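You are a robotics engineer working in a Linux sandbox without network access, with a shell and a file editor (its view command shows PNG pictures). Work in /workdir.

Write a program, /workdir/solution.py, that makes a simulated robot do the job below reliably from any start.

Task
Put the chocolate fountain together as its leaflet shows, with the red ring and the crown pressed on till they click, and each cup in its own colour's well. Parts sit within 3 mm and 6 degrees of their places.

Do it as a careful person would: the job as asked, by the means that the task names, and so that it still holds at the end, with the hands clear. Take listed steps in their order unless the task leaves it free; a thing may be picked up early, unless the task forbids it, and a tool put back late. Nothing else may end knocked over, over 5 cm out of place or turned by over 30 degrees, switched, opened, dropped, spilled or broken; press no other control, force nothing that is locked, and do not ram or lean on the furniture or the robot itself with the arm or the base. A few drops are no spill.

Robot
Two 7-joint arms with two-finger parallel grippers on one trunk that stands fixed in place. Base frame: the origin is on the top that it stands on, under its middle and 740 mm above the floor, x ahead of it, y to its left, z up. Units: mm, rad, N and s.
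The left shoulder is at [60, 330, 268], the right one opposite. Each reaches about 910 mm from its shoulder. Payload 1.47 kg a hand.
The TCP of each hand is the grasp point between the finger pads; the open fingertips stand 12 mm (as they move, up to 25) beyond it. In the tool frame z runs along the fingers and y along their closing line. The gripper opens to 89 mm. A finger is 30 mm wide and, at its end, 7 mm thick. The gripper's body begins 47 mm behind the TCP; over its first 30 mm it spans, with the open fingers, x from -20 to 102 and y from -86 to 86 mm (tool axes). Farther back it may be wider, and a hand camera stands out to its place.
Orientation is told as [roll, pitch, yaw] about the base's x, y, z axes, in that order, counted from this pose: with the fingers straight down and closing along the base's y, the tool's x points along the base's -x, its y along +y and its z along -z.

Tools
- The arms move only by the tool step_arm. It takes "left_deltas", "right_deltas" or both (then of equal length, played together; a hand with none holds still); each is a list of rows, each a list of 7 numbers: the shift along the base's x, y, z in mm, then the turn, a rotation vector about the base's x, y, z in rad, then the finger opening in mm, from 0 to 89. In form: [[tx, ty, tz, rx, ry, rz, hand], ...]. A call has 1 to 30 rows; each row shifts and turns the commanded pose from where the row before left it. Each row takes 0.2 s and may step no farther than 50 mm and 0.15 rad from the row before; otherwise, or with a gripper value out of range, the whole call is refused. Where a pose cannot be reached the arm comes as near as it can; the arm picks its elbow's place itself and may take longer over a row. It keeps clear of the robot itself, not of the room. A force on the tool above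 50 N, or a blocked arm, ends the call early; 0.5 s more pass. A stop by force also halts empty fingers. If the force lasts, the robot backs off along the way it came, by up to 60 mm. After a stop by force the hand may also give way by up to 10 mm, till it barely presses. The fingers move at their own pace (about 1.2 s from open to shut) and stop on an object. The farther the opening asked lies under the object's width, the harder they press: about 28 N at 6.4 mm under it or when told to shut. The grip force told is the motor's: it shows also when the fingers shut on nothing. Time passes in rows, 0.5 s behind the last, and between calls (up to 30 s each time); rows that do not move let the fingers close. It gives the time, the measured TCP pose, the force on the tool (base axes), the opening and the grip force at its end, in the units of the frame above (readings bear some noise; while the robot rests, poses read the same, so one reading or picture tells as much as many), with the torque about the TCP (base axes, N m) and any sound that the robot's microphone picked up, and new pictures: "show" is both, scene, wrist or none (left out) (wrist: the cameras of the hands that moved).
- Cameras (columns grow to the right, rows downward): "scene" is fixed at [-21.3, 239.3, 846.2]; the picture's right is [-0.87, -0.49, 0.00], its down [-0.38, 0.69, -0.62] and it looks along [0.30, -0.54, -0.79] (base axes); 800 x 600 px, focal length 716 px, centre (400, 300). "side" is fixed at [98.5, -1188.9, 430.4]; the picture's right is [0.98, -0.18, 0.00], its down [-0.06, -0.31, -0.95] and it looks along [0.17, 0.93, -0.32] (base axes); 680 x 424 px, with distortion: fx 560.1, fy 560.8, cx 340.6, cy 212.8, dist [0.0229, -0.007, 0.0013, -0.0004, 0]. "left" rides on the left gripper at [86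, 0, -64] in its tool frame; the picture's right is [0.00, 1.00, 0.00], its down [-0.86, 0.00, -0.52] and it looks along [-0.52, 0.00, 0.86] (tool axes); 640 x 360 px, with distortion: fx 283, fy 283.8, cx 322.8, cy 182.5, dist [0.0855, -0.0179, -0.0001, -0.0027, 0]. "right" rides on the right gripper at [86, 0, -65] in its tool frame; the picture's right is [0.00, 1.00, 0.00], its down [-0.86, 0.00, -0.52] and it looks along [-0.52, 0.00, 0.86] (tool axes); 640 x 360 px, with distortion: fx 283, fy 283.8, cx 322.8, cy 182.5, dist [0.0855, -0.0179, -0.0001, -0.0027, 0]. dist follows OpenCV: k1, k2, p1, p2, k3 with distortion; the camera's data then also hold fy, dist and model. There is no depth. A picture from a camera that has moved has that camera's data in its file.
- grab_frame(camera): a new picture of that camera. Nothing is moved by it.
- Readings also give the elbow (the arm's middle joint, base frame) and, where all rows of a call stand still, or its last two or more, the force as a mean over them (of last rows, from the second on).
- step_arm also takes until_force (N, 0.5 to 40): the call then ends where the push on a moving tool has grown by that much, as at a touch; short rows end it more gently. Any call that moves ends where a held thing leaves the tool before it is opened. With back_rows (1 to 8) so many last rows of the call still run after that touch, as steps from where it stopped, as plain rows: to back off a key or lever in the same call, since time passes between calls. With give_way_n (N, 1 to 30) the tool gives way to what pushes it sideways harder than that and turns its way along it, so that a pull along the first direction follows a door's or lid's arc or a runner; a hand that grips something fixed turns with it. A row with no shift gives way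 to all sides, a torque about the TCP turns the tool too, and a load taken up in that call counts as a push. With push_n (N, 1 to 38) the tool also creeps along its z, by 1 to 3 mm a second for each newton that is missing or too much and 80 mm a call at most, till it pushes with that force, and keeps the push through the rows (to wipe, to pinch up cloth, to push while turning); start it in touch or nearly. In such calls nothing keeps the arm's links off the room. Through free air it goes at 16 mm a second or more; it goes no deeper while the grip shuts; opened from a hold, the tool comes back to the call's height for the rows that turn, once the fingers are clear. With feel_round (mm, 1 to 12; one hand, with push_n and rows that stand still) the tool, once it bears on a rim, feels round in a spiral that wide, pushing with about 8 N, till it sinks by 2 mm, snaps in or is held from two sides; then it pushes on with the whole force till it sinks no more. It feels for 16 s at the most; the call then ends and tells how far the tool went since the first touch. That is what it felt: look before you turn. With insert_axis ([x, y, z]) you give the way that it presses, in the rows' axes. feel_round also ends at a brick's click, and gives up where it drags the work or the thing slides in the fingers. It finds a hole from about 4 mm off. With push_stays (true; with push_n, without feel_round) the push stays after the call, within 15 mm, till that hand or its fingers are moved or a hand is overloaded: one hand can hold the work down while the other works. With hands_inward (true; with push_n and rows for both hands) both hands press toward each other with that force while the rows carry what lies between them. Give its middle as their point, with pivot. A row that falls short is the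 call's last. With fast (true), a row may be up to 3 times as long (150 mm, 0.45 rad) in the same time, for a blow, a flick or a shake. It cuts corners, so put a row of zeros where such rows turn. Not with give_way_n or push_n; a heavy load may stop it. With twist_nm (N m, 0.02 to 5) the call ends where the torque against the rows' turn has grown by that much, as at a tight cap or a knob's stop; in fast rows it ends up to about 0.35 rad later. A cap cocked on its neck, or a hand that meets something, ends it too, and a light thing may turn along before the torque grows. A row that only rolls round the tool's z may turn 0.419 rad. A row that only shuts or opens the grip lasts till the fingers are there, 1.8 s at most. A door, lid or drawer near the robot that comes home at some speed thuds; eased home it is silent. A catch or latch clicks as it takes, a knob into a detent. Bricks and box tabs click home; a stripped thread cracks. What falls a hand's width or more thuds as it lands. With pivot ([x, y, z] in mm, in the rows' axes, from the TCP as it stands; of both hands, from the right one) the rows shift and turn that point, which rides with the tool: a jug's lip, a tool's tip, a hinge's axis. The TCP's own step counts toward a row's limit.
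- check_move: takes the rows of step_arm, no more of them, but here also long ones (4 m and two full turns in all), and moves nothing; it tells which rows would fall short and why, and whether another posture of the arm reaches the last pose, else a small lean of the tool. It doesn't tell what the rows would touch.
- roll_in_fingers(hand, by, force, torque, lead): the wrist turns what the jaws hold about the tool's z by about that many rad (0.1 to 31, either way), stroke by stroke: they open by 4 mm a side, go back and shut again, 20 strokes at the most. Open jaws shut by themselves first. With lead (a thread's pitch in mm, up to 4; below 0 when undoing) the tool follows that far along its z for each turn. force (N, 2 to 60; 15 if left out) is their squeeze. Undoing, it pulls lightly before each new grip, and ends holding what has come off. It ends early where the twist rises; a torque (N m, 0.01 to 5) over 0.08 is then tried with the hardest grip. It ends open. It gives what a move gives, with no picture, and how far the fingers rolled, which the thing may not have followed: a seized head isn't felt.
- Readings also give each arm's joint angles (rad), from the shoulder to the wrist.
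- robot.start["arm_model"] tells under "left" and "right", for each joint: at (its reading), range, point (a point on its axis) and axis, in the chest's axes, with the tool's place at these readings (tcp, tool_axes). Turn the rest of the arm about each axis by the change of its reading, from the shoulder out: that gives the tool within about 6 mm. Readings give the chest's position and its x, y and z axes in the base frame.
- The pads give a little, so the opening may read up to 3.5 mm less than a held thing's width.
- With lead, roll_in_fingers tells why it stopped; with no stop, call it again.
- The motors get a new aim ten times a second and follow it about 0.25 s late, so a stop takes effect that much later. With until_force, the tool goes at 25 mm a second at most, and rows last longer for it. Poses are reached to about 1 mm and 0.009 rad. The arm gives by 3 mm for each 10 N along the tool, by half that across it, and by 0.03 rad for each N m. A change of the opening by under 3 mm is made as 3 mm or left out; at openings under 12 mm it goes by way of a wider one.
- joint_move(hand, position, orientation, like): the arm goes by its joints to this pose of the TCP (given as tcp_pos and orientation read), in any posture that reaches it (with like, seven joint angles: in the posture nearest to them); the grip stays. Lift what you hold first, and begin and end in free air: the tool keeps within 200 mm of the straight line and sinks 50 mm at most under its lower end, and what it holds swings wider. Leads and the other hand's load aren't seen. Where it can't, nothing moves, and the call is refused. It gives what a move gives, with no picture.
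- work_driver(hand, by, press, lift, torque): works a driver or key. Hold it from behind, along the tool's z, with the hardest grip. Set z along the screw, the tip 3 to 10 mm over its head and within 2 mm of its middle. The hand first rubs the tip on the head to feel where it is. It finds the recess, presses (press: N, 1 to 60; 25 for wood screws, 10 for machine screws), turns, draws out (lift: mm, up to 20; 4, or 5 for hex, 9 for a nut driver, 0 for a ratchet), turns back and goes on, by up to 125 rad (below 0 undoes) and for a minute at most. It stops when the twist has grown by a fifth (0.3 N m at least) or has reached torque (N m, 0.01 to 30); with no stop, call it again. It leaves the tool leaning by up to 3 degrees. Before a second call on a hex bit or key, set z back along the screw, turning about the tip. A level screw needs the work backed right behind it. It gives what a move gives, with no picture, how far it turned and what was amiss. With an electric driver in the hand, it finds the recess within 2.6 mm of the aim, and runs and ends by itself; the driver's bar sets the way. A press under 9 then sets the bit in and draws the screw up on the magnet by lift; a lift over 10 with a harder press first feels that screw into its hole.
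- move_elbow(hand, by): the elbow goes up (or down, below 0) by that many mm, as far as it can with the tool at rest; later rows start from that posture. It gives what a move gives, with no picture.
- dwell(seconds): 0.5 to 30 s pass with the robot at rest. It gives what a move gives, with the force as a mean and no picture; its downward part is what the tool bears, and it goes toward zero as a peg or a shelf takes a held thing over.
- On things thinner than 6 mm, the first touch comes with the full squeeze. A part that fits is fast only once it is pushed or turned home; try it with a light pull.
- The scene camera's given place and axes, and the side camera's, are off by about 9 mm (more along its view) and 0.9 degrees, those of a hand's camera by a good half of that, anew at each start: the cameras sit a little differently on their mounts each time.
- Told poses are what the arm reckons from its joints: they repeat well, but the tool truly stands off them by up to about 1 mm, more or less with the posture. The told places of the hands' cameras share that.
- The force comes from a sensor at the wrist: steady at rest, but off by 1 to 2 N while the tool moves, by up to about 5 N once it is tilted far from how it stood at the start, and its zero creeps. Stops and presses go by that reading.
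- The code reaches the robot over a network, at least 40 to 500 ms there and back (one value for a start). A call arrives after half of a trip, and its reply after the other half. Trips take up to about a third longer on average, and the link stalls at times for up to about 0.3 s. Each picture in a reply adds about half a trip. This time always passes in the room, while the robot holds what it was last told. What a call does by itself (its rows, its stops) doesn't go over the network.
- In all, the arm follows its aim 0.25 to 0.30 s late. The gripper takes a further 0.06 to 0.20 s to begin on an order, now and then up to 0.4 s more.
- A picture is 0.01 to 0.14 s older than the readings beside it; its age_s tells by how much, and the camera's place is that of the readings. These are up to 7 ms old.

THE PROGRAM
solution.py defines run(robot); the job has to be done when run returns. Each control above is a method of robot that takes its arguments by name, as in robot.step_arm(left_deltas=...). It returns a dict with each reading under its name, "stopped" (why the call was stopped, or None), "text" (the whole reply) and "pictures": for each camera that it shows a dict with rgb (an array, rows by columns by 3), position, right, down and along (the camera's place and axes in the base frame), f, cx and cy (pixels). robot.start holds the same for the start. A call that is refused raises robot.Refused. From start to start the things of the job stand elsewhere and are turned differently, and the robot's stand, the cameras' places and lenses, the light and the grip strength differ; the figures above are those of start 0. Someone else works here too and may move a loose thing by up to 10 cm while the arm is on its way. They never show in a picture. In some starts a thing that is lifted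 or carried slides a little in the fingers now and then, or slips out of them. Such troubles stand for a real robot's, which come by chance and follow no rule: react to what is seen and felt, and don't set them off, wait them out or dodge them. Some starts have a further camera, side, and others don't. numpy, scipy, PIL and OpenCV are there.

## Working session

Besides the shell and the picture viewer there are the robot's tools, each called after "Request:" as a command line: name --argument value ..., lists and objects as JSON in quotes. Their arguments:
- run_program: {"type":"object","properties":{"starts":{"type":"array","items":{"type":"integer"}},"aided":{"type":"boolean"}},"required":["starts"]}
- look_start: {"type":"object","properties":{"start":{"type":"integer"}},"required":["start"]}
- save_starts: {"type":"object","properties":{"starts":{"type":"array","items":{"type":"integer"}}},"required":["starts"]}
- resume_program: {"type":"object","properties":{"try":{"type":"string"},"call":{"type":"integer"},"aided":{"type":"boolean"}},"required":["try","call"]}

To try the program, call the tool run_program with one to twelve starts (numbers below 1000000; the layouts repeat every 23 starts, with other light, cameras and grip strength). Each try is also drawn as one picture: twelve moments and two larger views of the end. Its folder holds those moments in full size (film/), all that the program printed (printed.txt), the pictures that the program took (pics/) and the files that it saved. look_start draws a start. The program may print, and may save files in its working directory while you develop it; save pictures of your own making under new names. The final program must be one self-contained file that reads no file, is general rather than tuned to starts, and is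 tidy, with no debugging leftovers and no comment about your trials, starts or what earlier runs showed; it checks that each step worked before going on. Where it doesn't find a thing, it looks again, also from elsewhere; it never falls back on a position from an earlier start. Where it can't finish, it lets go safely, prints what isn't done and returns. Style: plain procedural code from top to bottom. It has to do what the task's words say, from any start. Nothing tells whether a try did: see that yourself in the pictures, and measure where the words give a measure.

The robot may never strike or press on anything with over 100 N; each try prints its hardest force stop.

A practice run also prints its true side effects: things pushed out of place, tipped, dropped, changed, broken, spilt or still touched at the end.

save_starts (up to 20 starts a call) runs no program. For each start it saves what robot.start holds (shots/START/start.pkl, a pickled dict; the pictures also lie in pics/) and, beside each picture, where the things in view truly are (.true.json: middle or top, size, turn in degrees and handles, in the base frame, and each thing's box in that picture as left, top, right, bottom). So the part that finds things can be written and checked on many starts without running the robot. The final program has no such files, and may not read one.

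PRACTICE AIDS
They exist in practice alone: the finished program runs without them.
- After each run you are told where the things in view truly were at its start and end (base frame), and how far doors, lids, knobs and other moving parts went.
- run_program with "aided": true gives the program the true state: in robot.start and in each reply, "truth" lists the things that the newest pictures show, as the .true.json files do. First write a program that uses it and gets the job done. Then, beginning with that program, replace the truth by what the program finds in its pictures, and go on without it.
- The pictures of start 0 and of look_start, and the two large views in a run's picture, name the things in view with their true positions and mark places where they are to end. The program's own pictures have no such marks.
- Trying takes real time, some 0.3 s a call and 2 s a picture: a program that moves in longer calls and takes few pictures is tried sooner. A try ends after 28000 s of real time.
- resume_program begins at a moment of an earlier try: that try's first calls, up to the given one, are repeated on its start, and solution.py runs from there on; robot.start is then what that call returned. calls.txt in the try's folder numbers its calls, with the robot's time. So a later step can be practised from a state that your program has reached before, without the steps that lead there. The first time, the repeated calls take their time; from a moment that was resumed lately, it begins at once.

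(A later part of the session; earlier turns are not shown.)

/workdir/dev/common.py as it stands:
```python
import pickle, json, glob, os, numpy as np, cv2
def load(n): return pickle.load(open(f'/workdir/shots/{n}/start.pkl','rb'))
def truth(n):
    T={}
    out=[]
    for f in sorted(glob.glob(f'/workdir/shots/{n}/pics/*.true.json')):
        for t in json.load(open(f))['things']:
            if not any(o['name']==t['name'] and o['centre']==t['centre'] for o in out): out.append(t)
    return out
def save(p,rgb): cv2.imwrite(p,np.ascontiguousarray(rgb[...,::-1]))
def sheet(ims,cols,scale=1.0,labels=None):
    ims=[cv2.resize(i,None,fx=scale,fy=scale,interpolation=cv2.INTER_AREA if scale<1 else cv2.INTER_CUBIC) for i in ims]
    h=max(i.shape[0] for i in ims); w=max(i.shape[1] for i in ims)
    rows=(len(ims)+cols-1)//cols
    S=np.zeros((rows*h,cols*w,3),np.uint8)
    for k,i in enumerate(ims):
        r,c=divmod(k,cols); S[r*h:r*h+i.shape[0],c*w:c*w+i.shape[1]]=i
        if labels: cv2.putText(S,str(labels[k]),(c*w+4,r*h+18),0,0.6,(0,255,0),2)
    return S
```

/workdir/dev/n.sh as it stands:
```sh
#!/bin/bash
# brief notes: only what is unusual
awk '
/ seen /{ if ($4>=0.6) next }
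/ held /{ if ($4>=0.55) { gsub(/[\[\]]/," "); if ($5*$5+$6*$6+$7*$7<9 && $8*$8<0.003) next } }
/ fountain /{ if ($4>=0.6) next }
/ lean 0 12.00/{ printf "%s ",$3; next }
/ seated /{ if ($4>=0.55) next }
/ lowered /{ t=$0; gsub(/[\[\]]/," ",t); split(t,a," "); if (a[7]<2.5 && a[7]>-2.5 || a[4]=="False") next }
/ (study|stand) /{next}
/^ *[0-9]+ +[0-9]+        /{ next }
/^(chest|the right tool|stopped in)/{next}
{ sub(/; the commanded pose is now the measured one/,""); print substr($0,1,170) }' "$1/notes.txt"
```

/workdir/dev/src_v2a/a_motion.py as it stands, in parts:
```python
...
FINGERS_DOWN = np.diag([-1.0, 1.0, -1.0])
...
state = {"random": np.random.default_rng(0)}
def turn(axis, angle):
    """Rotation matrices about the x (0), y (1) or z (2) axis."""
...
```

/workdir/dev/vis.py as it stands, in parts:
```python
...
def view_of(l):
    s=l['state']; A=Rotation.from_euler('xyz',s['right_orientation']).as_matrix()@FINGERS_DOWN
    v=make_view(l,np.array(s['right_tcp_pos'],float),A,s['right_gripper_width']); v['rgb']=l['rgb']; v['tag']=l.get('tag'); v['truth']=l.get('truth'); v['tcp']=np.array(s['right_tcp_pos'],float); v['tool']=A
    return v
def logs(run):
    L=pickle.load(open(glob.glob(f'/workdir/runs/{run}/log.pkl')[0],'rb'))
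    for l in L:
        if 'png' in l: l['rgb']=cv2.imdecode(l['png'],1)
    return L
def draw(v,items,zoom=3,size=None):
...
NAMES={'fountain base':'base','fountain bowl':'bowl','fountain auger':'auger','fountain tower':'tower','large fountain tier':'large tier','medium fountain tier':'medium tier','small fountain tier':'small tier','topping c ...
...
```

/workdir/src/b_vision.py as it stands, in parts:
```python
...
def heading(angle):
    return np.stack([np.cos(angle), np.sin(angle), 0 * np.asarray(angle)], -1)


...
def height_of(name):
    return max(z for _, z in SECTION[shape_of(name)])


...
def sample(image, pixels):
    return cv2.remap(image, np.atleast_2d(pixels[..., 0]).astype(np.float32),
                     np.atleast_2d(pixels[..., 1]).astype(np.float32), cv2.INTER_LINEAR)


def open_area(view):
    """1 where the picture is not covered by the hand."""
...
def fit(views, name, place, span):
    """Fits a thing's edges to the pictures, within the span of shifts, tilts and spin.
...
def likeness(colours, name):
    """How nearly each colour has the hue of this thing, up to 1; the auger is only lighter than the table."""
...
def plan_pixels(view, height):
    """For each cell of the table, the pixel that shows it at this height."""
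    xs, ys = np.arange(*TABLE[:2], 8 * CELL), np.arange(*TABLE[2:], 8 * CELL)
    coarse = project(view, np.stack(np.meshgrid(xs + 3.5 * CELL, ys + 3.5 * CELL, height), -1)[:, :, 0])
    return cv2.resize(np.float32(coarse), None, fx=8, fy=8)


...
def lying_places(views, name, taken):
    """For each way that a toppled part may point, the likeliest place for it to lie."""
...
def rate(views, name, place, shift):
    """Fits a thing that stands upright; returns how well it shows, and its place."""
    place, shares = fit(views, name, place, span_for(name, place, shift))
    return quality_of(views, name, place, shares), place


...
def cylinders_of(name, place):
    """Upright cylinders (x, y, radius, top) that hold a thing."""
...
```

```bash
cd /workdir/dev; sed -n '/pink cup lean/,/survey/p' ../runs/022_start1002/notes.txt | cut -c1-150 | head -8; python3 - <<'E'
from vis import *
L=pickle.load(open('/workdir/runs/022_start1002/log.pkl','rb')); 
for i in range(14,26):
    l=L[i]; print(i,round(l['state']['clock']),l['tag'],[(t['name'][-5:],t['centre'],t['tilt']) for t in l['truth'] or [] if t['name'] in ('topping cup','fountain auger','fountain tower') and t['centre'][1]<-560])
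E
for s in 58 59 63 64 67 68 69; do echo "== $s"; bash n.sh ../runs/022_start$s | grep -v 'carried True True' | sed 's/^\([a-z]* \)*//' | grep -v 'lean 0 10.00\|lean 0.70 10.00\| play \| lowered True .* [78]\.[0-9]\]\| survey \| slid ' | cut -c1-190; done
```

```text
 20  172 pink cup lean 0.70 10.00
 21  180    seen 0.05 [3.7 -8.4 0.0]
 33  228 survey 12 0.93 [253.9 -325.4 0.0] 3.12 (479.01 -416.98 220) ([-4.3 3.5 0.7 -0.1 2.2 1.5] 0.17)
14 93 views_of_fountain [('auger', [365.0, -616.0, 61.0], 0), ('g cup', [270.0, -618.0, 17.0], 0)]
15 100 go_down_to [('auger', [365.0, -616.0, 61.0], 0), ('g cup', [270.0, -618.0, 17.0], 0)]
16 108 go_down_to [('auger', [365.0, -616.0, 61.0], 0), ('g cup', [270.0, -618.0, 17.0], 0)]
17 115 grasp [('auger', [365.0, -616.0, 61.0], 0), ('g cup', [270.0, -618.0, 17.0], 0)]
18 141 go_down_to [('auger', [365.0, -616.0, 61.0], 0), ('tower', [309.0, -586.0, 25.0], 96), ('g cup', [427.0, -1360.0, -721.0], 91)]
19 148 go_down_to [('auger', [365.0, -616.0, 61.0], 0), ('tower', [309.0, -586.0, 25.0], 96), ('g cup', [427.0, -1360.0, -721.0], 91)]
20 154 grasp [('auger', [366.0, -615.0, 61.0], 1), ('tower', [309.0, -586.0, 25.0], 96), ('g cup', [427.0, -1360.0, -721.0], 91)]
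21 180 go_down_to [('auger', [451.0, -595.0, 13.0], 91), ('tower', [311.0, -588.0, 24.0], 96), ('g cup', [427.0, -1360.0, -721.0], 91)]
22 190 views_of_table [('auger', [451.0, -595.0, 13.0], 91), ('tower', [311.0, -588.0, 24.0], 96), ('g cup', [427.0, -1360.0, -721.0], 91)]
23 192 views_of_table [('auger', [451.0, -595.0, 13.0], 91), ('tower', [311.0, -588.0, 24.0], 96), ('g cup', [427.0, -1360.0, -721.0], 91)]
24 194 views_of_table [('auger', [451.0, -595.0, 13.0], 91), ('tower', [311.0, -588.0, 24.0], 96), ('g cup', [427.0, -1360.0, -721.0], 91)]
25 198 views_of_table [('auger', [451.0, -595.0, 13.0], 91), ('tower', [311.0, -588.0, 24.0], 96), ('g cup', [427.0, -1360.0, -721.0], 91)]
== 58
25  202    pressed [0.5 -0.3 -0.2]  3 [[0, -1, 4], [0, 2, 6], [-1, 1, 10]]
31  268    pressed [0.5 -0.4 -3.9]  9 [[-3, 0, 17], [-3, 0, 17], [-3, -1, 17], [-1, -1, 16]]
33  292    pressed [0.8 -0.2 -1.5] snap 7 [[-3, 0, 13], [-5, 1, 16], [-3, 1, 16], [-1, 0, 17]]
35  311    seen 0.53 [-0.0 0.2 0.0]
36  321    held 0.53 [0.5 1.0 0.0] 0.00 25.60
38  348    pressed [0.2 0.0 0.1]  3 [[-3, 2, 4], [-3, 1, 6], [-4, 1, 8]]
44  433    pressed [0.3 -0.1 0.0]  3 [[-1, 0, 3], [-1, -1, 5], [-3, -1, 8]]
51  506    landed off [-0.6 0.5 0.1 0.0 0.3 0.6 0.1] [0.6 -1.2 -0.8 2.2 1.4 -0.5 -0.1] None
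56  563    pressed [-0.1 -0.1 -0.3]  4 [[1, 0, 2], [0, 1, 4], [-1, -1, 7], [-2, 0, 11]]
62  613    pressed [0.0 0.5 0.0]  4 [[-1, 0, 3], [-2, 0, 5], [-2, 0, 7], [-2, -1, 9]]
68  670    pressed [1.0 0.0 -3.3]  11 [[-2, -1, 16], [-2, -1, 17], [-2, 0, 16], [-2, 1, 16]]
70  699    pressed [0.0 -0.4 -1.8] snap 11 [[-1, 0, 16], [-2, 0, 18], [-1, 0, 21], [-2, 0, 22]]
70  704 yellow cup lean 0.70 2.35
75  752    lowered True [0.2 0.9 6.1] 
75  755    pressed [0.6 -0.6 -4.4]  4 [[2, -1, 2], [0, -2, 6], [0, -1, 9], [2, -1, 0]]
75  759    pressed [0.4 -0.3 -0.2]  3 [[2, -1, 2], [1, -1, 7], [1, -1, 8]]
81  825    pressed [-0.1 -0.2 -0.1]  3 [[0, 0, 3], [0, 0, 6], [0, 0, 9]]
87  878    lowered True [0.2 -0.1 4.7] 
87  880    pressed [0.0 -0.1 -3.4]  3 [[0, 0, 0], [0, 0, 0], [0, 0, 0]]
87  883    pressed [0.1 -0.2 -0.1]  2 [[0, 0, 4], [-2, -1, 8]]
88  888 end rss 232 cpu 54.77
== 59
25  204    pressed [0.2 0.1 -0.2]  3 [[-1, -1, 5], [-1, 1, 7], [-2, 0, 10]]
31  265    pressed [1.0 0.2 -3.2]  9 [[-3, 0, 19], [-4, 0, 20], [-2, 0, 21], [-2, 0, 20]]
33  285    pressed [0.5 0.3 -1.9] snap 5 [[0, 0, 5], [-1, 0, 7], [-3, -1, 13], [0, 1, 9]]
35  308    seen 0.55 [-0.0 0.0 0.0]
38  339    lowered True [0.6 1.0 5.9] 
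38  344    lowered True [0.1 0.8 -2.7] 
38  346    pressed [0.4 0.3 0.0]  3 [[-1, 0, 3], [0, 0, 5], [-3, 0, 7]]
44  421    lowered True [0.4 1.0 2.7] 
44  425    pressed [0.2 0.4 -0.5]  4 [[0, 1, 4], [-1, 1, 5], [0, 1, 7], [0, 2, 9]]
48  456    carried False True 46.60    stopped in row 6 (right hand): the held thing left the tool
50  468    landed off [-0.3 -0.0 0.3 0.0 -0.0 -0.0 0.0] [0.7 0.0 -1.0 1.8 2.8 -1.3 -1.6] None
71  648    pressed [0.7 0.2 0.2]  3 [[0, 0, 3], [0, 0, 4], [-2, 0, 7]]
72  654    seated 0.50 [0.6 -0.5 -1.7]
77  714    pressed [0.2 0.0 -0.1]  4 [[-1, 0, 3], [-2, 0, 5], [0, 0, 7], [-2, 0, 11]]
83  779    pressed [0.3 -0.1 -4.1]  10 [[-2, 0, 15], [-2, 0, 16], [-2, 0, 16], [-1, 0, 15]]
85  808    pressed [-0.1 -0.2 -1.4] snap 10 [[-1, 0, 14], [-2, 0, 16], [-1, 0, 18], [-2, 1, 18]]
85  813 yellow cup lean 0.70 2.50
90  854    pressed [0.1 0.0 -0.2]  2 [[-1, 0, 3], [-2, 0, 8]]
91  859 pink cup lean 0.85 6.60
96  908    lowered True [-0.0 -0.2 -3.1] 
96  910    pressed [0.2 0.2 -0.3]  2 [[0, 0, 4], [0, 0, 7]]
101  958    held 0.95  0.3 -0.3 -3.5  0.00 38.00
102  971    lowered True [-0.0 -0.3 -2.6] 
102  974    pressed [0.1 0.2 -0.1]  3 [[0, 0, 4], [-1, 0, 7], [-1, 0, 10]]
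103  980 end rss 235 cpu 78.60
== 63
25  190    pressed [0.2 -0.2 -0.2]  3 [[0, 0, 4], [-2, 0, 6], [-4, -1, 11]]
31  240    pressed [-0.4 0.0 -1.2] snap 7 [[-3, -2, 10], [-4, 1, 13], [-4, 1, 18], [-5, 0, 19]]
37  295    pressed [0.4 0.6 -0.1]  3 [[1, 0, 3], [0, 2, 5], [-2, 0, 8]]
43  371    pressed [0.0 0.1 0.0]  3 [[-1, 0, 3], [0, -1, 5], [-3, -1, 8]]
49  411    fountain 0.59 [0.1 -0.1 0.0] 0.00
54  466    fountain 0.55 [-0.1 0.4 0.0] -0.00
55  470    fountain 0.54 [0.2 -0.0 0.0] -0.01
55  486    pressed [0.3 -0.1 0.0]  3 [[-1, 0, 3], [0, -1, 5], [-3, 1, 8]]
61  535    pressed [0.0 -0.3 0.0]  3 [[1, 1, 3], [-1, 0, 6], [-2, 0, 8]]
67  597    pressed [0.2 -0.7 -3.3]  8 [[0, -1, 16], [-2, 0, 16], [0, 0, 16], [0, 0, 16]]
69  618    pressed [0.1 0.1 -4.2] snap 6 [[-1, 0, 8], [0, 0, 10], [0, 0, 12], [-1, 0, 9]]
69  624 yellow cup lean 0.30 -0.22
74  679    lowered True [0.1 -0.1 5.7] 
74  682    pressed [-0.3 -0.3 -3.6]  3 [[-2, -1, 3], [-3, -3, 7], [0, 0, 0]]
74  684    pressed [0.3 -0.3 0.0]  2 [[-1, 0, 4], [-1, 2, 9]]
80  737    pressed [-0.2 0.0 -0.1]  3 [[0, 0, 3], [0, 0, 5], [0, 0, 9]]
86  800    pressed [0.0 0.2 -0.1]  2 [[0, 0, 4], [0, -1, 8]]
87  804 end rss 234 cpu 54.37
== 64
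19  151    pressed [0.1 0.3 0.0]  2 [[0, 0, 4], [-2, -2, 8]]
25  205    pressed [-0.1 -0.6 -5.3]  5 [[-1, -2, 5], [-2, -3, 8], [-5, -1, 10], [0, 0, 0]]
25  214    pressed [0.2 0.0 -2.0] snap 8 [[-1, -5, 12], [-3, -3, 14], [-2, -4, 18], [-4, -4, 18]]
29  248    held 0.51 [-0.3 -0.1 -0.0] 0.00 24.80
30  264    held 0.53 [1.0 0.5 -3.9] 0.02 24.80
31  268    held 0.53 [0.2 0.1 0.6] 0.01 24.80
31  276    lowered True [0.1 -0.7 6.3] 
31  280    lowered True [0.6 -0.8 6.3] 
31  285    lowered True [0.1 -0.3 6.6] 
31  293    pressed [0.6 -0.3 -0.7]  5 [[-1, -2, 5], [-2, -3, 8], [-2, -4, 10], [-3, -3, 12]]
31  297    lowered True [0.0 -0.5 6.1] 
31  300    pressed [0.1 0.2 0.0]  4 [[0, -1, 4], [-1, -2, 5], [-1, 0, 7], [-1, -3, 12]]
31  305    lowered True [-0.1 -0.6 6.1] 
31  322    felt [235.3 -109.9 79.9]
31  324    lowered True [-2.0 -0.1 3.6] 
31  327    pressed [0.1 0.0 0.0]  4 [[-1, -1, 3], [-2, -2, 6], [0, -2, 7], [-2, -2, 11]]
31  331    lowered True [-1.9 -0.3 3.8] 
32  344    held 0.48 [-0.1 -0.2 0.9] -0.03 23.90
33  347    held 0.46 [-0.4 -0.0 1.6] 0.00 23.90
33  352    lowered True [-1.0 0.3 6.5] 
33  368    lowered True [-0.6 0.7 6.8] 
33  372    pressed [0.2 0.2 -0.6]  5 [[-2, 1, 4], [-2, 0, 7], [-4, -1, 9], [-3, 0, 11]]
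33  376    lowered True [-0.6 1.1 6.2] 
33  380    pressed [-0.2 0.6 0.0]  4 [[-1, 1, 3], [-1, 2, 4], [-2, -1, 8], [-2, -1, 11]]
33  382    lowered True [-0.7 1.1 6.2] 
33  399    felt [235.5 -106.0 80.1]
33  401    lowered True [-4.1 0.6 4.9] 
33  404    pressed [1.1 0.0 -1.3]  4 [[4, 0, 4], [3, -1, 6], [3, -2, 6], [2, -2, 10]]
33  408    lowered True [-3.6 0.5 4.1] 
34  427    held 0.41 [3.6 -0.6 1.0] -0.05 23.90
35  432    held 0.41 [-0.2 -0.1 -0.9] 0.01 23.90
41  524    pressed [-0.2 0.0 0.0]  3 [[1, 0, 3], [0, -2, 5], [0, -2, 7]]
42  530 large tier lean 0 5.00
45  575    carried True False 38.77 [] None
53  667    pressed [0.0 0.2 0.0]  4 [[-1, 0, 3], [-2, -2, 5], [-2, 1, 6], [-1, -2, 8]]
59  726    pressed [0.2 -0.6 -0.1]  3 [[-1, 0, 3], [-1, -1, 6], [-2, -2, 8]]
65  790    pressed [-0.2 0.8 -3.8]  10 [[-2, -2, 15], [-2, -2, 16], [-2, -2, 16], [-1, -1, 15]]
67  821    pressed [-0.1 -0.6 -0.9] snap 11 [[-2, -4, 17], [-2, -4, 18], [0, 0, 14], [1, -1, 3]]
67  824 pink cup lean 0.85 6.86
72  874    pressed [-0.3 0.0 -0.2]  3 [[0, 0, 3], [0, 0, 7], [1, -1, 9]]
76  906    carried False True 18.47    stopped in row 7 (right hand): the held thing left the tool
88  957 yellow cup lean 0.70 9.59
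93 1022    lowered True [-0.6 0.4 5.4] 
93 1024    pressed [0.1 -0.4 -3.6]  3 [[0, -1, 3], [0, 0, 0], [0, 0, 0]]
93 1028    pressed [0.1 0.1 -0.1]  2 [[0, 0, 4], [-1, -1, 7]]
98 1070    held 0.99  1.0 -0.3 -4.5  -0.00 36.30
99 1086    pressed [0.1 -0.2 -0.3]  3 [[0, 0, 3], [-1, -1, 7], [-2, -1, 11]]
100 1092 end rss 229 cpu 77.46
== 67
25  202    pressed [0.3 0.1 -0.1]  3 [[0, -1, 3], [1, 0, 6], [0, 0, 10]]
31  269    pressed [0.9 -0.8 -3.8]  9 [[-3, 0, 18], [-3, 0, 19], [-1, 1, 17], [-1, 0, 18]]
33  293    pressed [0.4 -0.1 -2.0] snap 5 [[0, 1, 5], [-1, 1, 8], [-1, 0, 10], [0, 0, 8]]
38  341    lowered True [-0.1 -0.3 6.5] 
38  348    lowered True [-0.1 -0.4 5.8] 
38  352    lowered True [-0.2 0.1 6.4] 
38  361    pressed [0.0 -0.1 -0.4]  4 [[-1, 0, 3], [-2, 0, 5], [-2, 1, 7], [-2, 1, 9]]
44  444    pressed [0.5 -0.2 -0.1]  3 [[-1, -1, 3], [-1, -1, 5], [-3, -1, 8]]
49  494    fountain 0.59 [-0.3 -0.5 0.0] 0.01
50  497    fountain 0.52 [-0.2 0.0 0.0] -0.01
56  577    pressed [0.4 0.2 -0.4]  4 [[0, 0, 3], [0, 1, 4], [0, -1, 5], [-2, 1, 9]]
62  633    pressed [0.2 -0.4 0.1]  4 [[0, 0, 3], [-1, 0, 5], [0, 1, 7], [-2, 1, 11]]
68  694    pressed [0.6 0.0 -2.2] snap 9 [[-2, 1, 13], [-3, -1, 14], [-3, -1, 15], [-3, 0, 16]]
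69  702 yellow cup lean 0.85 3.63
74  758    lowered True [-0.8 -0.2 -3.2] 
74  760    pressed [0.1 0.1 -0.1]  3 [[0, 0, 4], [0, 0, 7], [1, 0, 10]]
75  766 teal cup lean 0.85 7.56
80  820    lowered True [0.8 0.1 5.5] 
80  823    pressed [0.0 -0.1 -3.1]  3 [[0, 0, 0], [0, 0, 0], [0, 0, 0]]
80  826    pressed [0.1 0.0 -0.2]  2 [[0, 0, 4], [-1, 0, 9]]
86  890    pressed [0.1 0.1 -0.1]  2 [[0, 0, 4], [-1, -1, 9]]
87  895 end rss 241 cpu 54.65
== 68
14  107 bowl lean 0.20 9.60
19  166    pressed [0.0 0.0 0.0]  2 [[-1, 0, 4], [-2, 0, 7]]
25  224    lowered True [-0.5 0.6 2.8] 
25  231    pressed [-0.2 0.0 -2.5] snap 8 [[-5, 2, 13], [-6, 0, 15], [-4, 1, 18], [-4, 2, 18]]
31  292    lowered True [0.3 0.1 6.5] 
31  300    pressed [0.1 -0.1 0.1]  3 [[-1, 1, 3], [-2, 1, 6], [-1, 2, 7]]
37  379    pressed [0.1 0.0 0.0]  3 [[-1, 0, 3], [-3, 0, 6], [-4, 1, 8]]
49  486    fountain 0.59 [0.1 -0.2 0.0] 0.01
49  505    pressed [0.4 -0.4 -0.1]  4 [[0, 0, 3], [-1, 0, 6], [0, 1, 7], [-3, 2, 12]]
55  563    pressed [0.4 0.4 -0.1]  3 [[0, 0, 3], [1, 1, 5], [-1, -1, 7]]
61  626    pressed [0.6 0.3 -3.3]  10 [[-2, 0, 15], [-2, 0, 17], [-1, 0, 17], [-1, 0, 16]]
63  660    pressed [0.1 0.6 -1.7] snap 13 [[-2, 1, 21], [-2, 1, 23], [-2, 0, 25], [-2, 2, 26]]
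63  667 yellow cup lean 0.70 2.27
68  726    pressed [0.1 -0.2 -0.1]  2 [[0, 0, 4], [0, 0, 7]]
71  756    seen 0.09 [-7.5 6.9 0.0]
73  771    landed off [0.6 -0.0 -0.6 -0.0 0.0 0.0 -0.0] [-0.9 0.0 0.6 1.8 2.8 -1.3 -1.6] None
73  772    landed off [0.6 0.0 -0.5 -0.0 -0.0 -0.0 0.0] [-0.9 -0.0 0.6 1.9 2.8 -1.3 -1.4] None
73  774    landed off [0.6 -0.0 -0.5 0.0 -0.0 -0.0 0.0] [-0.9 -0.0 0.6 1.9 2.8 -1.4 -1.3] None
73  775    landed off [0.6 0.0 -0.5 0.0 -0.0 -0.0 0.0] [-0.9 -0.0 0.6 1.9 2.8 -1.4 -1.3] None
73  777    landed off [0.6 0.0 -0.5 -0.0 -0.0 -0.0 0.0] [-0.9 -0.0 0.6 1.9 2.8 -1.4 -1.3] None
73  778    landed off [0.6 0.0 -0.5 -0.0 -0.0 -0.0 0.0] [-0.9 -0.0 0.6 1.9 2.8 -1.4 -1.2] None
73  780    landed off [0.6 0.0 -0.5 0.0 -0.0 -0.0 0.0] [-0.9 -0.0 0.6 1.9 2.8 -1.4 -1.2] None
73  782    landed off [0.6 0.0 -0.5 0.0 -0.0 -0.0 0.0] [-0.9 -0.0 0.6 1.9 2.8 -1.4 -1.2] None
73  783    landed off [0.6 0.0 -0.5 0.0 -0.0 -0.0 0.0] [-0.9 -0.0 0.6 1.9 2.8 -1.4 -1.2] None
73  785    landed off [0.6 0.0 -0.5 0.0 -0.0 -0.0 0.0] [-0.9 -0.0 0.6 1.9 2.8 -1.4 -1.2] None
73  786    landed off [0.6 0.0 -0.5 0.0 -0.0 -0.0 0.0] [-0.9 -0.0 0.6 1.9 2.8 -1.4 -1.2] None
73  788    landed off [0.6 0.0 -0.5 0.0 -0.0 -0.0 0.0] [-0.9 -0.0 0.6 1.9 2.8 -1.4 -1.2] None
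73  789    landed off [0.6 0.0 -0.5 0.0 -0.0 -0.0 0.0] [-0.9 -0.0 0.6 1.9 2.8 -1.4 -1.2] None
73  791    landed off [0.6 0.0 -0.5 0.0 -0.0 -0.0 0.0] [-0.9 -0.0 0.6 1.9 2.8 -1.4 -1.2] None
73  792    landed off [0.6 0.0 -0.5 0.0 -0.0 -0.0 0.0] [-0.9 -0.0 0.6 1.9 2.8 -1.4 -1.2] None
73  794    landed off [0.6 0.0 -0.5 0.0 -0.0 -0.0 0.0] [-0.9 -0.0 0.6 1.9 2.8 -1.4 -1.2] None
73  796    landed off [0.6 0.0 -0.5 0.0 -0.0 -0.0 0.0] [-0.9 -0.0 0.6 1.9 2.8 -1.4 -1.2] None
73  797    landed off [0.6 0.0 -0.5 0.0 -0.0 -0.0 0.0] [-0.9 -0.0 0.6 1.9 2.8 -1.4 -1.2] None
73  799    landed off [0.6 0.0 -0.5 0.0 -0.0 -0.0 0.0] [-0.9 -0.0 0.6 1.9 2.8 -1.4 -1.2] None
73  800    landed off [0.6 0.0 -0.5 0.0 -0.0 -0.0 0.0] [-0.9 -0.0 0.6 1.9 2.8 -1.4 -1.2] None
73  802    landed off [0.6 0.0 -0.5 0.0 -0.0 -0.0 0.0] [-0.9 -0.0 0.6 1.9 2.8 -1.4 -1.2] None
73  803    landed off [0.6 0.0 -0.5 0.0 -0.0 -0.0 0.0] [-0.9 -0.0 0.6 1.9 2.8 -1.4 -1.2] None
73  805    landed off [0.6 0.0 -0.5 0.0 -0.0 -0.0 0.0] [-0.9 -0.0 0.6 1.9 2.8 -1.4 -1.2] None
73  806    landed off [0.6 0.0 -0.5 0.0 -0.0 -0.0 0.0] [-0.9 -0.0 0.6 1.9 2.8 -1.4 -1.2] None
73  808    landed off [0.6 0.0 -0.5 0.0 -0.0 -0.0 0.0] [-0.9 -0.0 0.6 1.9 2.8 -1.4 -1.2] None
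73  810    landed off [0.6 0.0 -0.5 0.0 -0.0 -0.0 0.0] [-0.9 -0.0 0.6 1.9 2.8 -1.4 -1.2] None
73  811    landed off [0.6 0.0 -0.5 0.0 -0.0 -0.0 0.0] [-0.9 -0.0 0.6 1.9 2.8 -1.4 -1.2] None
73  812    landed off [0.6 0.0 -0.5 0.0 -0.0 -0.0 0.0] [-0.9 -0.0 0.6 1.9 2.8 -1.4 -1.2] None
73  814    landed off [0.6 0.0 -0.5 0.0 -0.0 -0.0 0.0] [-0.9 -0.0 0.6 1.9 2.8 -1.4 -1.2] None
73  816    landed off [0.6 0.0 -0.5 0.0 -0.0 -0.0 0.0] [-0.9 -0.0 0.6 1.9 2.8 -1.4 -1.2] None
73  817    landed off [0.6 0.0 -0.5 0.0 -0.0 -0.0 0.0] [-0.9 -0.0 0.6 1.9 2.8 -1.4 -1.2] None
73  819    landed off [0.6 0.0 -0.5 0.0 -0.0 -0.0 0.0] [-0.9 -0.0 0.6 1.9 2.8 -1.4 -1.2] None
73  820    landed off [0.6 0.0 -0.5 0.0 -0.0 -0.0 0.0] [-0.9 -0.0 0.6 1.9 2.8 -1.4 -1.2] None
73  822    landed off [0.6 0.0 -0.5 0.0 -0.0 -0.0 0.0] [-0.9 -0.0 0.6 1.9 2.8 -1.4 -1.2] None
73  823    landed off [0.6 0.0 -0.5 0.0 -0.0 -0.0 0.0] [-0.9 -0.0 0.6 1.9 2.8 -1.4 -1.2] None
73  825    landed off [0.6 0.0 -0.5 0.0 -0.0 -0.0 0.0] [-0.9 -0.0 0.6 1.9 2.8 -1.4 -1.2] None
73  826    landed off [0.6 0.0 -0.5 0.0 -0.0 -0.0 0.0] [-0.9 -0.0 0.6 1.9 2.8 -1.4 -1.2] None
73  828    landed off [0.6 0.0 -0.5 0.0 -0.0 -0.0 0.0] [-0.9 -0.0 0.6 1.9 2.8 -1.4 -1.2] None
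73  830    landed off [0.6 0.0 -0.5 0.0 -0.0 -0.0 0.0] [-0.9 -0.0 0.6 1.9 2.8 -1.4 -1.2] None
73  831    landed off [0.6 0.0 -0.5 0.0 -0.0 -0.0 0.0] [-0.9 -0.0 0.6 1.9 2.8 -1.4 -1.2] None
83  880 pink cup lean 0.70 9.96
83  900    landed off [-0.5 0.3 0.0 -0.0 0.4 0.2 -0.4] [2.0 -1.2 -0.6 2.0 0.2 1.4 -2.0] None
83  902    landed off [-0.5 0.3 0.2 -0.0 0.3 0.3 -0.2] [1.6 -0.9 -0.7 2.2 0.9 1.2 -2.3] None
86  948    landed off [-0.3 -0.0 0.3 0.0 -0.0 -0.0 0.0] [1.1 0.0 -0.1 2.6 2.6 -1.1 -0.4] None
88  968    pressed [-0.2 -0.1 -0.1]  3 [[0, 0, 3], [0, 0, 6], [0, 0, 10]]
93 1018    held 0.94  1.3 2.0 -2.5  -0.00 37.40
94 1031    lowered True [0.3 -0.2 4.8] 
94 1034    pressed [0.1 -0.2 -3.5]  3 [[0, 0, 0], [0, 0, 0], [0, 0, 0]]
94 1039    pressed [0.0 -0.1 -0.1]  3 [[0, 0, 4], [0, 0, 7], [0, 0, 10]]
95 1045 end rss 224 cpu 71.75
== 69
24  170    fountain 0.55 [-0.1 0.3 0.0] 0.01
25  174    fountain 0.54 [0.6 0.0 0.0] 0.00
25  184    pressed [0.2 0.1 -0.1]  2 [[-1, -1, 5], [-1, -1, 7]]
31  245    pressed [0.7 0.0 -3.3]  9 [[-3, -1, 18], [-1, -4, 18], [-3, -1, 18], [-1, -2, 18]]
33  268    pressed [0.7 0.1 -1.0] snap 5 [[0, 0, 5], [0, -1, 8], [-2, -2, 13], [-1, -1, 14]]
38  325    lowered True [0.6 0.2 5.6] 
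38  329    lowered True [0.4 0.7 5.6] 
44  411    pressed [0.0 -0.2 -0.1]  3 [[0, -1, 4], [-1, -2, 6], [-1, -1, 8]]
56  539    pressed [0.2 0.1 -0.2]  4 [[0, -1, 3], [-1, 0, 5], [-1, -1, 7], [-2, -1, 9]]
57  544    seated 0.51 [-0.7 0.5 -0.6]
62  598    pressed [-0.6 0.6 -0.2]  3 [[0, 0, 1], [-1, -1, 5], [-2, -2, 7]]
68  660    pressed [0.5 -0.5 -4.3]  10 [[-1, -2, 14], [0, -1, 14], [0, -1, 14], [1, 0, 13]]
70  685    pressed [0.0 0.1 -1.7] snap 8 [[-2, -1, 11], [-1, -1, 13], [-1, -1, 14], [-3, -2, 16]]
70  689 yellow cup lean -0.50 0.95
74  731    held 0.95  4.6 0.2 -1.2  -0.00 38.10
75  744    pressed [-0.5 0.1 -0.1]  3 [[0, 0, 4], [0, -1, 8], [0, -2, 11]]
75  748    pressed [0.0 0.2 -0.1]  3 [[0, 0, 4], [0, -1, 8], [0, -2, 12]]
75  760    felt [151.4 -208.3 8.5]
75  763    pressed [-0.6 0.7 -0.4]  2 [[0, 1, 7], [-1, -2, 12]]
76  768 teal cup lean 0.85 4.32
81  818    pressed [0.1 0.1 -0.1]  2 [[0, 0, 5], [-1, 0, 10]]
82  823 pink cup lean 0.85 3.90
85  860    refused [1.1 -0.5 0.2 2.5 2.4 -1.3 -0.3] [1.6 -1.3 0.5 2.7 2.2 -1.2 -0.0] it found no way there; nothing moved
85  862    refused [1.3 -0.9 0.3 2.6 2.3 -1.2 -0.2] [1.6 -1.3 0.5 2.7 2.2 -1.2 -0.0] it found no way there; nothing moved
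85  862    refused [1.3 -0.9 0.3 2.6 2.3 -1.2 -0.2] [1.6 -1.3 0.5 2.7 2.2 -1.2 -0.0] it found no way there; nothing moved
85  862    refused [1.3 -0.9 0.3 2.6 2.3 -1.2 -0.2] [1.6 -1.3 0.5 2.7 2.2 -1.2 -0.0] it found no way there; nothing moved
85  868    carried True False 15.61 [] None
87  884    pressed [0.1 -0.1 -0.1]  2 [[0, 1, 4], [-1, 1, 7]]
88  888 end rss 249 cpu 63.29
```

```bash
cd /workdir/dev; cat > t2.py <<'E'
from vis import *
import time
def survey_views(run,k=-1):
    L=logs(run); idx=[i for i,l in enumerate(L) if l['tag']=='views_of_table']
    groups=np.split(idx,np.nonzero(np.diff(idx)>1)[0]+1); g=list(groups[k])[-12:]
    mem=L[min(g[-1]+1,len(L)-1)]['mem']; state.update(mem); state['reading']=L[g[-1]]['state']
    return [view_of(L[i]) for i in g],L,g
def true_of(views,name):
    for v in views:
        for t in v['truth']:
            if t['name']==name: return t
if __name__=='__main__':
  ims=[]
  for run in ('022_start1000','022_start1001','022_start1002'):
    views,L,g=survey_views(run); t=true_of(views,'fountain auger'); print(t)
    taken=cylinders_of('base',state['base'])+[c for n,p in state['loose'].items() for c in cylinders_of(n,p)]
    t0=time.process_time(); P=lying_places(views,'auger',taken); R=[(*rate(views,'auger',p,8),p) for p in P]; print('cpu',time.process_time()-t0)
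    R.sort(key=lambda r:-r[0])
    for q,p,p0 in R[:3]: print('  %.2f'%q,(p[0]+61*p[1][:,2]).round(),np.degrees(np.arctan2(p[1][1,2],p[1][0,2])).round(),(p0[0]+61*p0[1][:,2]).round())
    p=R[0][1]; sh=fit(views,'auger',p,[0,1,1,0,0,0.2])[1]; print(sh.round(2))
    for k in np.argsort(-sh)[:2]: ims.append(draw(views[k],[('auger',p)],size=400))
  cv2.imwrite('/tmp/a.png',cv2.cvtColor(np.vstack([np.hstack(ims[0::2]),np.hstack(ims[1::2])]),cv2.COLOR_RGB2BGR))
E
python3 t2.py
```

```text
{'name': 'fountain auger', 'centre': [330.0, -520.0, 12.0], 'size': [26.0, 27.0, 122.0], 'yaw': -105.0, 'tilt': 91, 'foot_top_z': [-6.0, 31.0]}
cpu 12.979604906
  0.15 [  90. -360.   13.] 43.0 [  92. -361.   13.]
  0.14 [494. 227.  13.] 16.0 [494. 228.  13.]
  0.14 [  80. -292.   13.] 151.0 [  80. -294.   13.]
[ 0.07  0.17  0.14 -0.02  0.    0.    0.    0.    0.02  0.04  0.    0.01]
{'name': 'fountain auger', 'centre': [264.0, -599.0, 13.0], 'size': [26.0, 27.0, 122.0], 'yaw': -104.0, 'tilt': 90, 'foot_top_z': [-4.0, 29.0]}
cpu 15.064261936
  0.22 [  80. -374.   13.] 31.0 [  80. -374.   13.]
  0.16 [  67. -322.   13.] -169.0 [  64. -318.   13.]
  0.15 [  80. -374.   13.] -151.0 [  79. -374.   13.]
[0.05 0.24 0.22 0.   0.   0.   0.   0.   0.07 0.1  0.   0.  ]
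{'name': 'fountain auger', 'centre': [451.0, -595.0, 13.0], 'size': [26.0, 27.0, 122.0], 'yaw': 25.0, 'tilt': 91, 'foot_top_z': [-5.0, 30.0]}
cpu 14.298690605999997
  0.21 [  95. -297.   13.] 155.0 [  90. -298.   13.]
  0.16 [  92. -365.   13.] 30.0 [  94. -364.   13.]
  0.15 [  67. -322.   13.] -168.0 [  66. -318.   13.]
[0.   0.26 0.18 0.04 0.   0.   0.   0.   0.04 0.11 0.   0.06]
```

View /tmp/a.png

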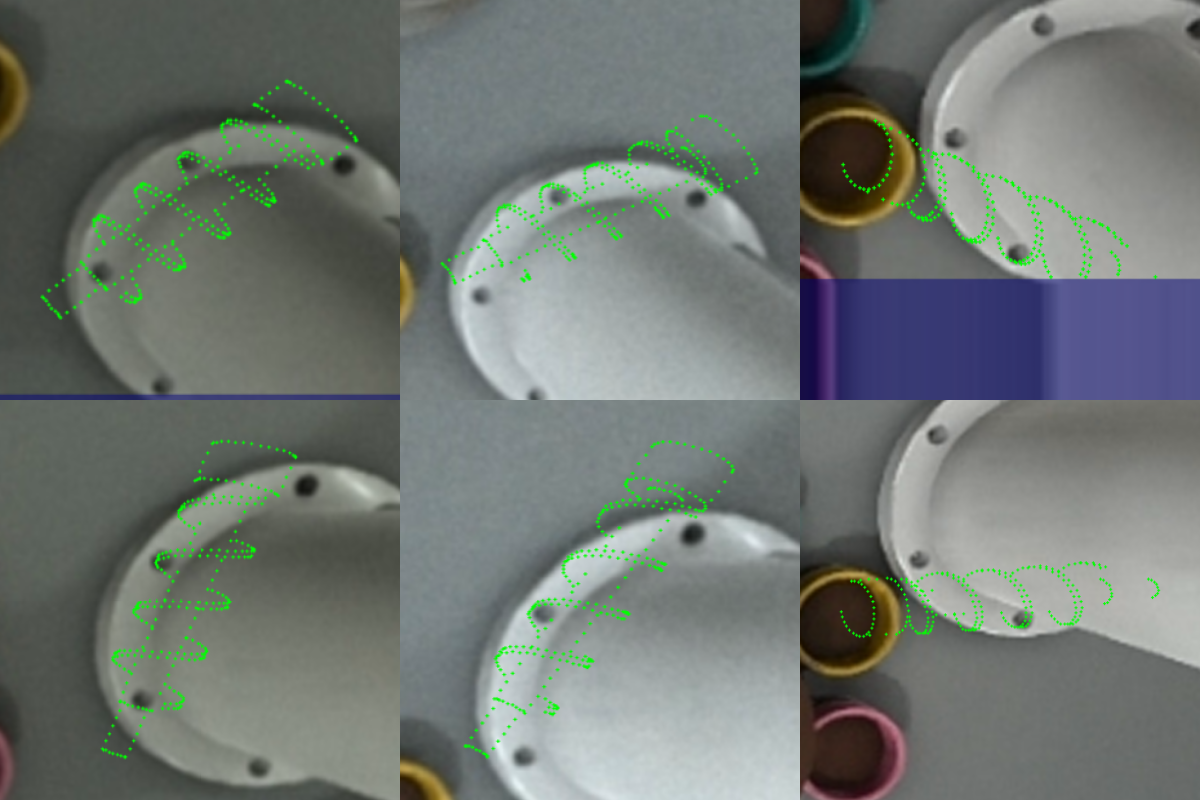

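```bash
cd /workdir/dev; cat > t3.py <<'E'
from t2 import *
ims=[];im2=[]
for run in ('022_start1000','022_start1001','022_start1002'):
    views,L,g=survey_views(run); t=true_of(views,'fountain auger')
    tint,cover=0,0.5
    for view in views:
        pixels, area = plan_pixels(view, 13), open_area(view)
        tint = tint + sample(likeness(view["colours"], 'auger') * area, pixels); cover = cover + sample(area, pixels)
    m=np.uint8(np.clip((tint/cover+0.25)*200,0,255))[:440,:400]; ims.append(cv2.cvtColor(m,cv2.COLOR_GRAY2RGB))
    c=np.array(t['centre'],float); c[2]=13
    R=[rate(views,'auger',(c-61*heading(a),turn(2,a)@turn(1,np.pi/2),0.),8) for a in np.radians(np.arange(0,360,15))]
    R.sort(key=lambda r:-r[0]); print([round(r[0],2) for r in R[:4]])
    p=R[0][1]; sh=fit(views,'auger',p,[0,1,1,0,0,0.2])[1]; print(sh.round(2))
    im2.append(draw(views[np.argmax(sh)],[('auger',p)],size=400))
cv2.imwrite('/tmp/a.png',cv2.cvtColor(np.vstack([np.hstack(ims),np.hstack(im2)]),cv2.COLOR_RGB2BGR))
E
python3 t3.py
```

```text
[np.float64(0.54), np.float64(0.48), np.float64(0.39), np.float64(0.37)]
[0.47 0.49 0.45 0.   0.56 0.   0.   0.   0.   0.53 0.47 0.  ]
[np.float64(0.55), np.float64(0.5), np.float64(0.41), np.float64(0.32)]
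[0.55 0.46 0.51 0.   0.56 0.   0.   0.   0.   0.46 0.   0.  ]
[np.float64(0.76), np.float64(0.76), np.float64(0.62), np.float64(0.62)]
[0.74 0.62 0.77 0.   0.74 0.   0.   0.   0.   0.6  0.   0.  ]
```

View /tmp/a.png

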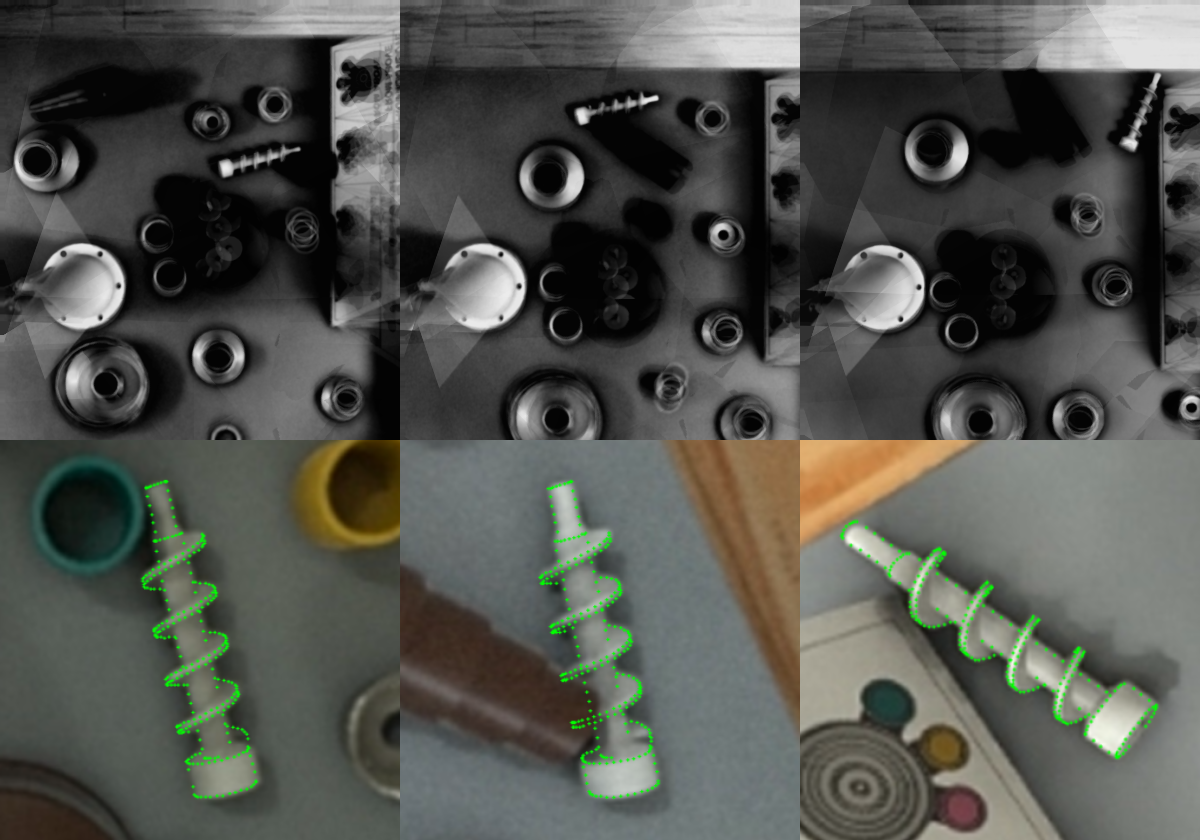

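```bash
cd /workdir/dev; cat held.py | head -30; python3 - <<'E'
from vis import *
L=logs('022_start64')
for i in range(27,37):
    l=L[i]; t=[t for t in l['truth'] if t['name']=='fountain auger']; s=l['state']
    A=Rotation.from_euler('xyz',s['right_orientation']).as_matrix()@FINGERS_DOWN; h=L[min(i+1,len(L)-1)]['mem']['hold']
    o=np.array(s['right_tcp_pos'])+A@h[0]; ax=A@h[1]
    print(i,l['tag'],s['right_gripper_width'],t and (t[0]['centre'],t[0]['tilt'],t[0]['yaw']),'est',(o+61*ax[:,2]).round(1),ax[:2,2].round(3))
print(L[31]['mem']['base'])
E
grep -A1 survey ../runs/022_start65/notes.txt | grep -o 'bo [-0-9,]* [0-9./]*'; sed -n '/auger lean/,/tower lean/p' ../runs/022_start64/notes.txt | grep -v 'pressed' | cut -c1-100 | tail -32 | awk '{printf "%s | ", $0} END{print ""}' | tr -s ' '
```

```text
from vis import *
def report(run):
    L=logs(run)
    for i,l in enumerate(L[:-1]):
        if l['tag'] not in('grasp','insert','see_load'): continue
        s=l['state']
        if s['right_finger_force']<5: continue
        tcp=np.array(s['right_tcp_pos']); A=Rotation.from_euler('xyz',s['right_orientation']).as_matrix()@FINGERS_DOWN
        h=L[i+1]['mem']['hold']; o=tcp+A@h[0]; ax=A@h[1]
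        T=[t for t in l['truth'] or [] if t['name'] in NAMES and 'base' not in t['name']]
        if not T: continue
        t=min(T,key=lambda t:np.linalg.norm(np.array(t['centre'])-o-[0,0,15])+abs(t['foot_top_z'][0]-o[2]))
        H=t['size'][2]; c=o+ax[:,2]*H/2
        print(i,l['tag'],t['name'],'est-true',(c-t['centre']).round(1),'tilt est %.0f true %s'%(np.degrees(np.arccos(ax[2,2])),t['tilt']),'true in tool',((np.array(t['centre'])-tcp)@A).round(1), s['right_gripper_width'],s['right_finger_force'])
if __name__=='__main__': report(sys.argv[1])
27 go_down_to 41.6 ([365.0, -418.0, 61.0], 0, -101.0) est [ 364.4 -418.5  177.3] [-0.001 -0.004]
28 go_down_to 41.6 ([365.0, -418.0, 61.0], 0, -101.0) est [ 363.7 -419.1   81.6] [-0.004 -0.004]
29 grasp 24.8 ([364.0, -419.0, 61.0], 1, -100.0) est [ 363.3 -419.5   61.8] [0.007 0.   ]
30 insert 24.8 ([239.0, -108.0, 188.0], 1, -59.0) est [ 237.4 -107.9  184.5] [-0.012  0.009]
31 insert 24.8 ([241.0, -108.0, 164.0], 1, -59.0) est [ 238.5 -107.8  160.9] [-0.005  0.005]
32 insert 23.9 ([240.0, -112.0, 193.0], 3, -113.0) est [ 239.4 -110.3  188.8] [ 0.    -0.028]
33 insert 23.9 ([240.0, -110.0, 165.0], 1, -113.0) est [ 239.1 -108.4  162. ] [0.003 0.008]
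34 insert 23.9 ([242.0, -106.0, 194.0], 4, -4.0) est [ 238.8 -107.6  190. ] [0.045 0.016]
35 insert 23.9 ([242.0, -107.0, 164.0], 2, -4.0) est [ 239.6 -107.8  159.2] [-0.006 -0.002]
36 fit_part 34.0 ([240.0, -107.0, 137.0], 0, 0.0) est [ 241.4 -108.5  199.8] [-0.037 -0.016]
(array([ 239.71992893, -108.13177137,    0.        ]), array([[1., 0., 0.],
       [0., 1., 0.],
       [0., 0., 1.]]), np.float64(4.709649075580118))
bo 47,-174 0.79/0.49
bo 232,132 0.50/0.32
bo 232,132 0.50/0.34
bo 233,132 0.48/0.36
bo 233,132 0.49/0.34
 31 280 lowered True [0.6 -0.8 6.3] | 31 285 lowered True [0.1 -0.3 6.6] | 31 289 lowered True [-0.2 0.2 7.0] | 31 297 lowered True [0.0 -0.5 6.1] | 31 305 lowered True [-0.1 -0.6 6.1] | 31 322 felt [235.3 -109.9 79.9] | 31 324 lowered True [-2.0 -0.1 3.6] | 31 331 lowered True [-1.9 -0.3 3.8] | 31 340 carried True True 52.11 [(0.01, 0, 110), (0.01, 0, 110), (0.01, 1, 109), (0.04, 1, 110), | 32 344 held 0.48 [-0.1 -0.2 0.9] -0.03 23.90 | 32 344 fountain 0.82 [-0.1 0.1 0.0] 0.00 | 33 347 held 0.46 [-0.4 -0.0 1.6] 0.00 23.90 | 33 347 fountain 0.82 [0.4 0.1 0.0] -0.00 | 33 352 lowered True [-1.0 0.3 6.5] | 33 355 lowered True [-0.3 0.3 7.2] | 33 359 lowered True [0.1 -0.0 7.6] | 33 364 lowered True [-0.2 0.0 7.0] | 33 368 lowered True [-0.6 0.7 6.8] | 33 376 lowered True [-0.6 1.1 6.2] | 33 382 lowered True [-0.7 1.1 6.2] | 33 399 felt [235.5 -106.0 80.1] | 33 401 lowered True [-4.1 0.6 4.9] | 33 408 lowered True [-3.6 0.5 4.1] | 33 424 carried True True 55.76 [(0.07, 0, 110), (0.16, 0, 110), (0.09, 0, 110), (0.16, 0, 110), | 34 427 held 0.41 [3.6 -0.6 1.0] -0.05 23.90 | 34 427 fountain 0.84 [0.0 -0.4 0.0] -0.00 | 35 432 held 0.41 [-0.2 -0.1 -0.9] 0.01 23.90 | 35 432 fountain 0.80 [-0.1 0.1 0.0] 0.00 | 35 438 lowered False [-0.0 -0.4 -3.5] | 35 448 play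 16.10 | 36 453 seated 0.69 [0.1 0.2 -1.6] | 36 453 tower lean 0 10.00 | 
```

```bash
cd /workdir/dev; cat > held2.py <<'E'
from vis import *
import collections
def cases(run):
    L=pickle.load(open(f'/workdir/runs/{run}/log.pkl','rb')); g=None
    for i,l in enumerate(L[:-1]):
        if l['tag'] not in('grasp','insert'): continue
        s=l['state']
        if s['right_finger_force']<5: continue
        tcp=np.array(s['right_tcp_pos']); A=Rotation.from_euler('xyz',s['right_orientation']).as_matrix()@FINGERS_DOWN
        h=L[i+1]['mem']['hold']; 
        if 'hold' not in l['mem']: continue
        o=tcp+A@h[0]; ax=A@h[1]
        T=[t for t in l['truth'] or [] if t['name'] in NAMES and 'base' not in t['name']]
        if not T: continue
        t=min(T,key=lambda t:np.linalg.norm(np.array(t['centre'])-o-[0,0,t['size'][2]/2]))
        c=o+ax[:,2]*height_of(NAMES[t['name']])/2 if NAMES[t['name']]!='leaflet' else o
        if np.linalg.norm(c-t['centre'])>15: continue
        nominal=A@l['mem']['hold'][1]
        intool=(np.array(t['centre'])-tcp)@A
        if l['tag']=='grasp': g=intool,t['tilt']
        if g is None: continue
        yield i,l['tag'],NAMES[t['name']],(c-t['centre'])@ax,(intool-g[0])@h[1],t['tilt'],np.degrees(np.arccos(min(ax[2,2],1)))
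if __name__=='__main__':
  E=collections.defaultdict(list); S=[]
  for p in sorted(glob.glob('/workdir/runs/02[012]_start??')):
    run=os.path.basename(p); seen=set()
    for i,tag,n,err,slide,tilt,te in cases(run):
        if tag=='insert':
            E[n].append(err)
            if np.linalg.norm(slide)>2.6 and n not in seen: seen.add(n); print(run[-2:],i,n[:5],'slide',slide.round(0),'tilt',tilt,'err',err.round(0),end=' | ')
  print()
  for n,e in E.items(): e=np.array(e); print(n,len(e),'mean',e.mean(0).round(1),'sd',e.std(0).round(1),'max',np.abs(e).max(0).round(1))
E
python3 held2.py
```

```text
50 25 bowl slide [-0. -1. -3.] tilt 0 err [ 0. -1. -1.] | 51 72 cup slide [ 1. -1.  3.] tilt 2 err [ 1.  1. -2.] | 53 71 mediu slide [3. 1. 0.] tilt 1 err [-1. -0.  0.] | 55 57 large slide [ 2.  1. -0.] tilt 0 err [-2. -1. -0.] | 64 32 auger slide [-1.  1.  3.] tilt 3 err [ 2.  1. -4.] | 
bowl 47 mean [ 0.4 -0.1 -0.2] sd [1.1 0.7 0.5] max [2.1 1.4 1.2]
ring 38 mean [ 0.3  0.  -0.1] sd [0.8 0.9 0.5] max [1.5 1.6 1.2]
auger 38 mean [ 1.3  0.  -1.7] sd [1.  1.  1.4] max [3.5 2.  4.7]
tower 34 mean [-0.6 -0.1  0.7] sd [0.9 1.  1.2] max [2.5 2.  2.2]
large tier 34 mean [ 0.3  0.  -0.2] sd [0.9 0.8 0.3] max [1.9 1.5 0.8]
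medium tier 34 mean [ 0.2 -0.2 -0.2] sd [0.8 0.9 0.5] max [1.8 1.7 1.4]
small tier 34 mean [ 0.2 -0.2 -0.3] sd [0.8 0.9 0.4] max [1.9 1.5 1.2]
crown 34 mean [ 0.4 -0.1 -0.4] sd [1.  0.9 0.6] max [2.2 2.1 1.6]
cup 116 mean [ 0.4  0.4 -2. ] sd [1.7 0.9 0.8] max [7.2 2.8 4.1]
```

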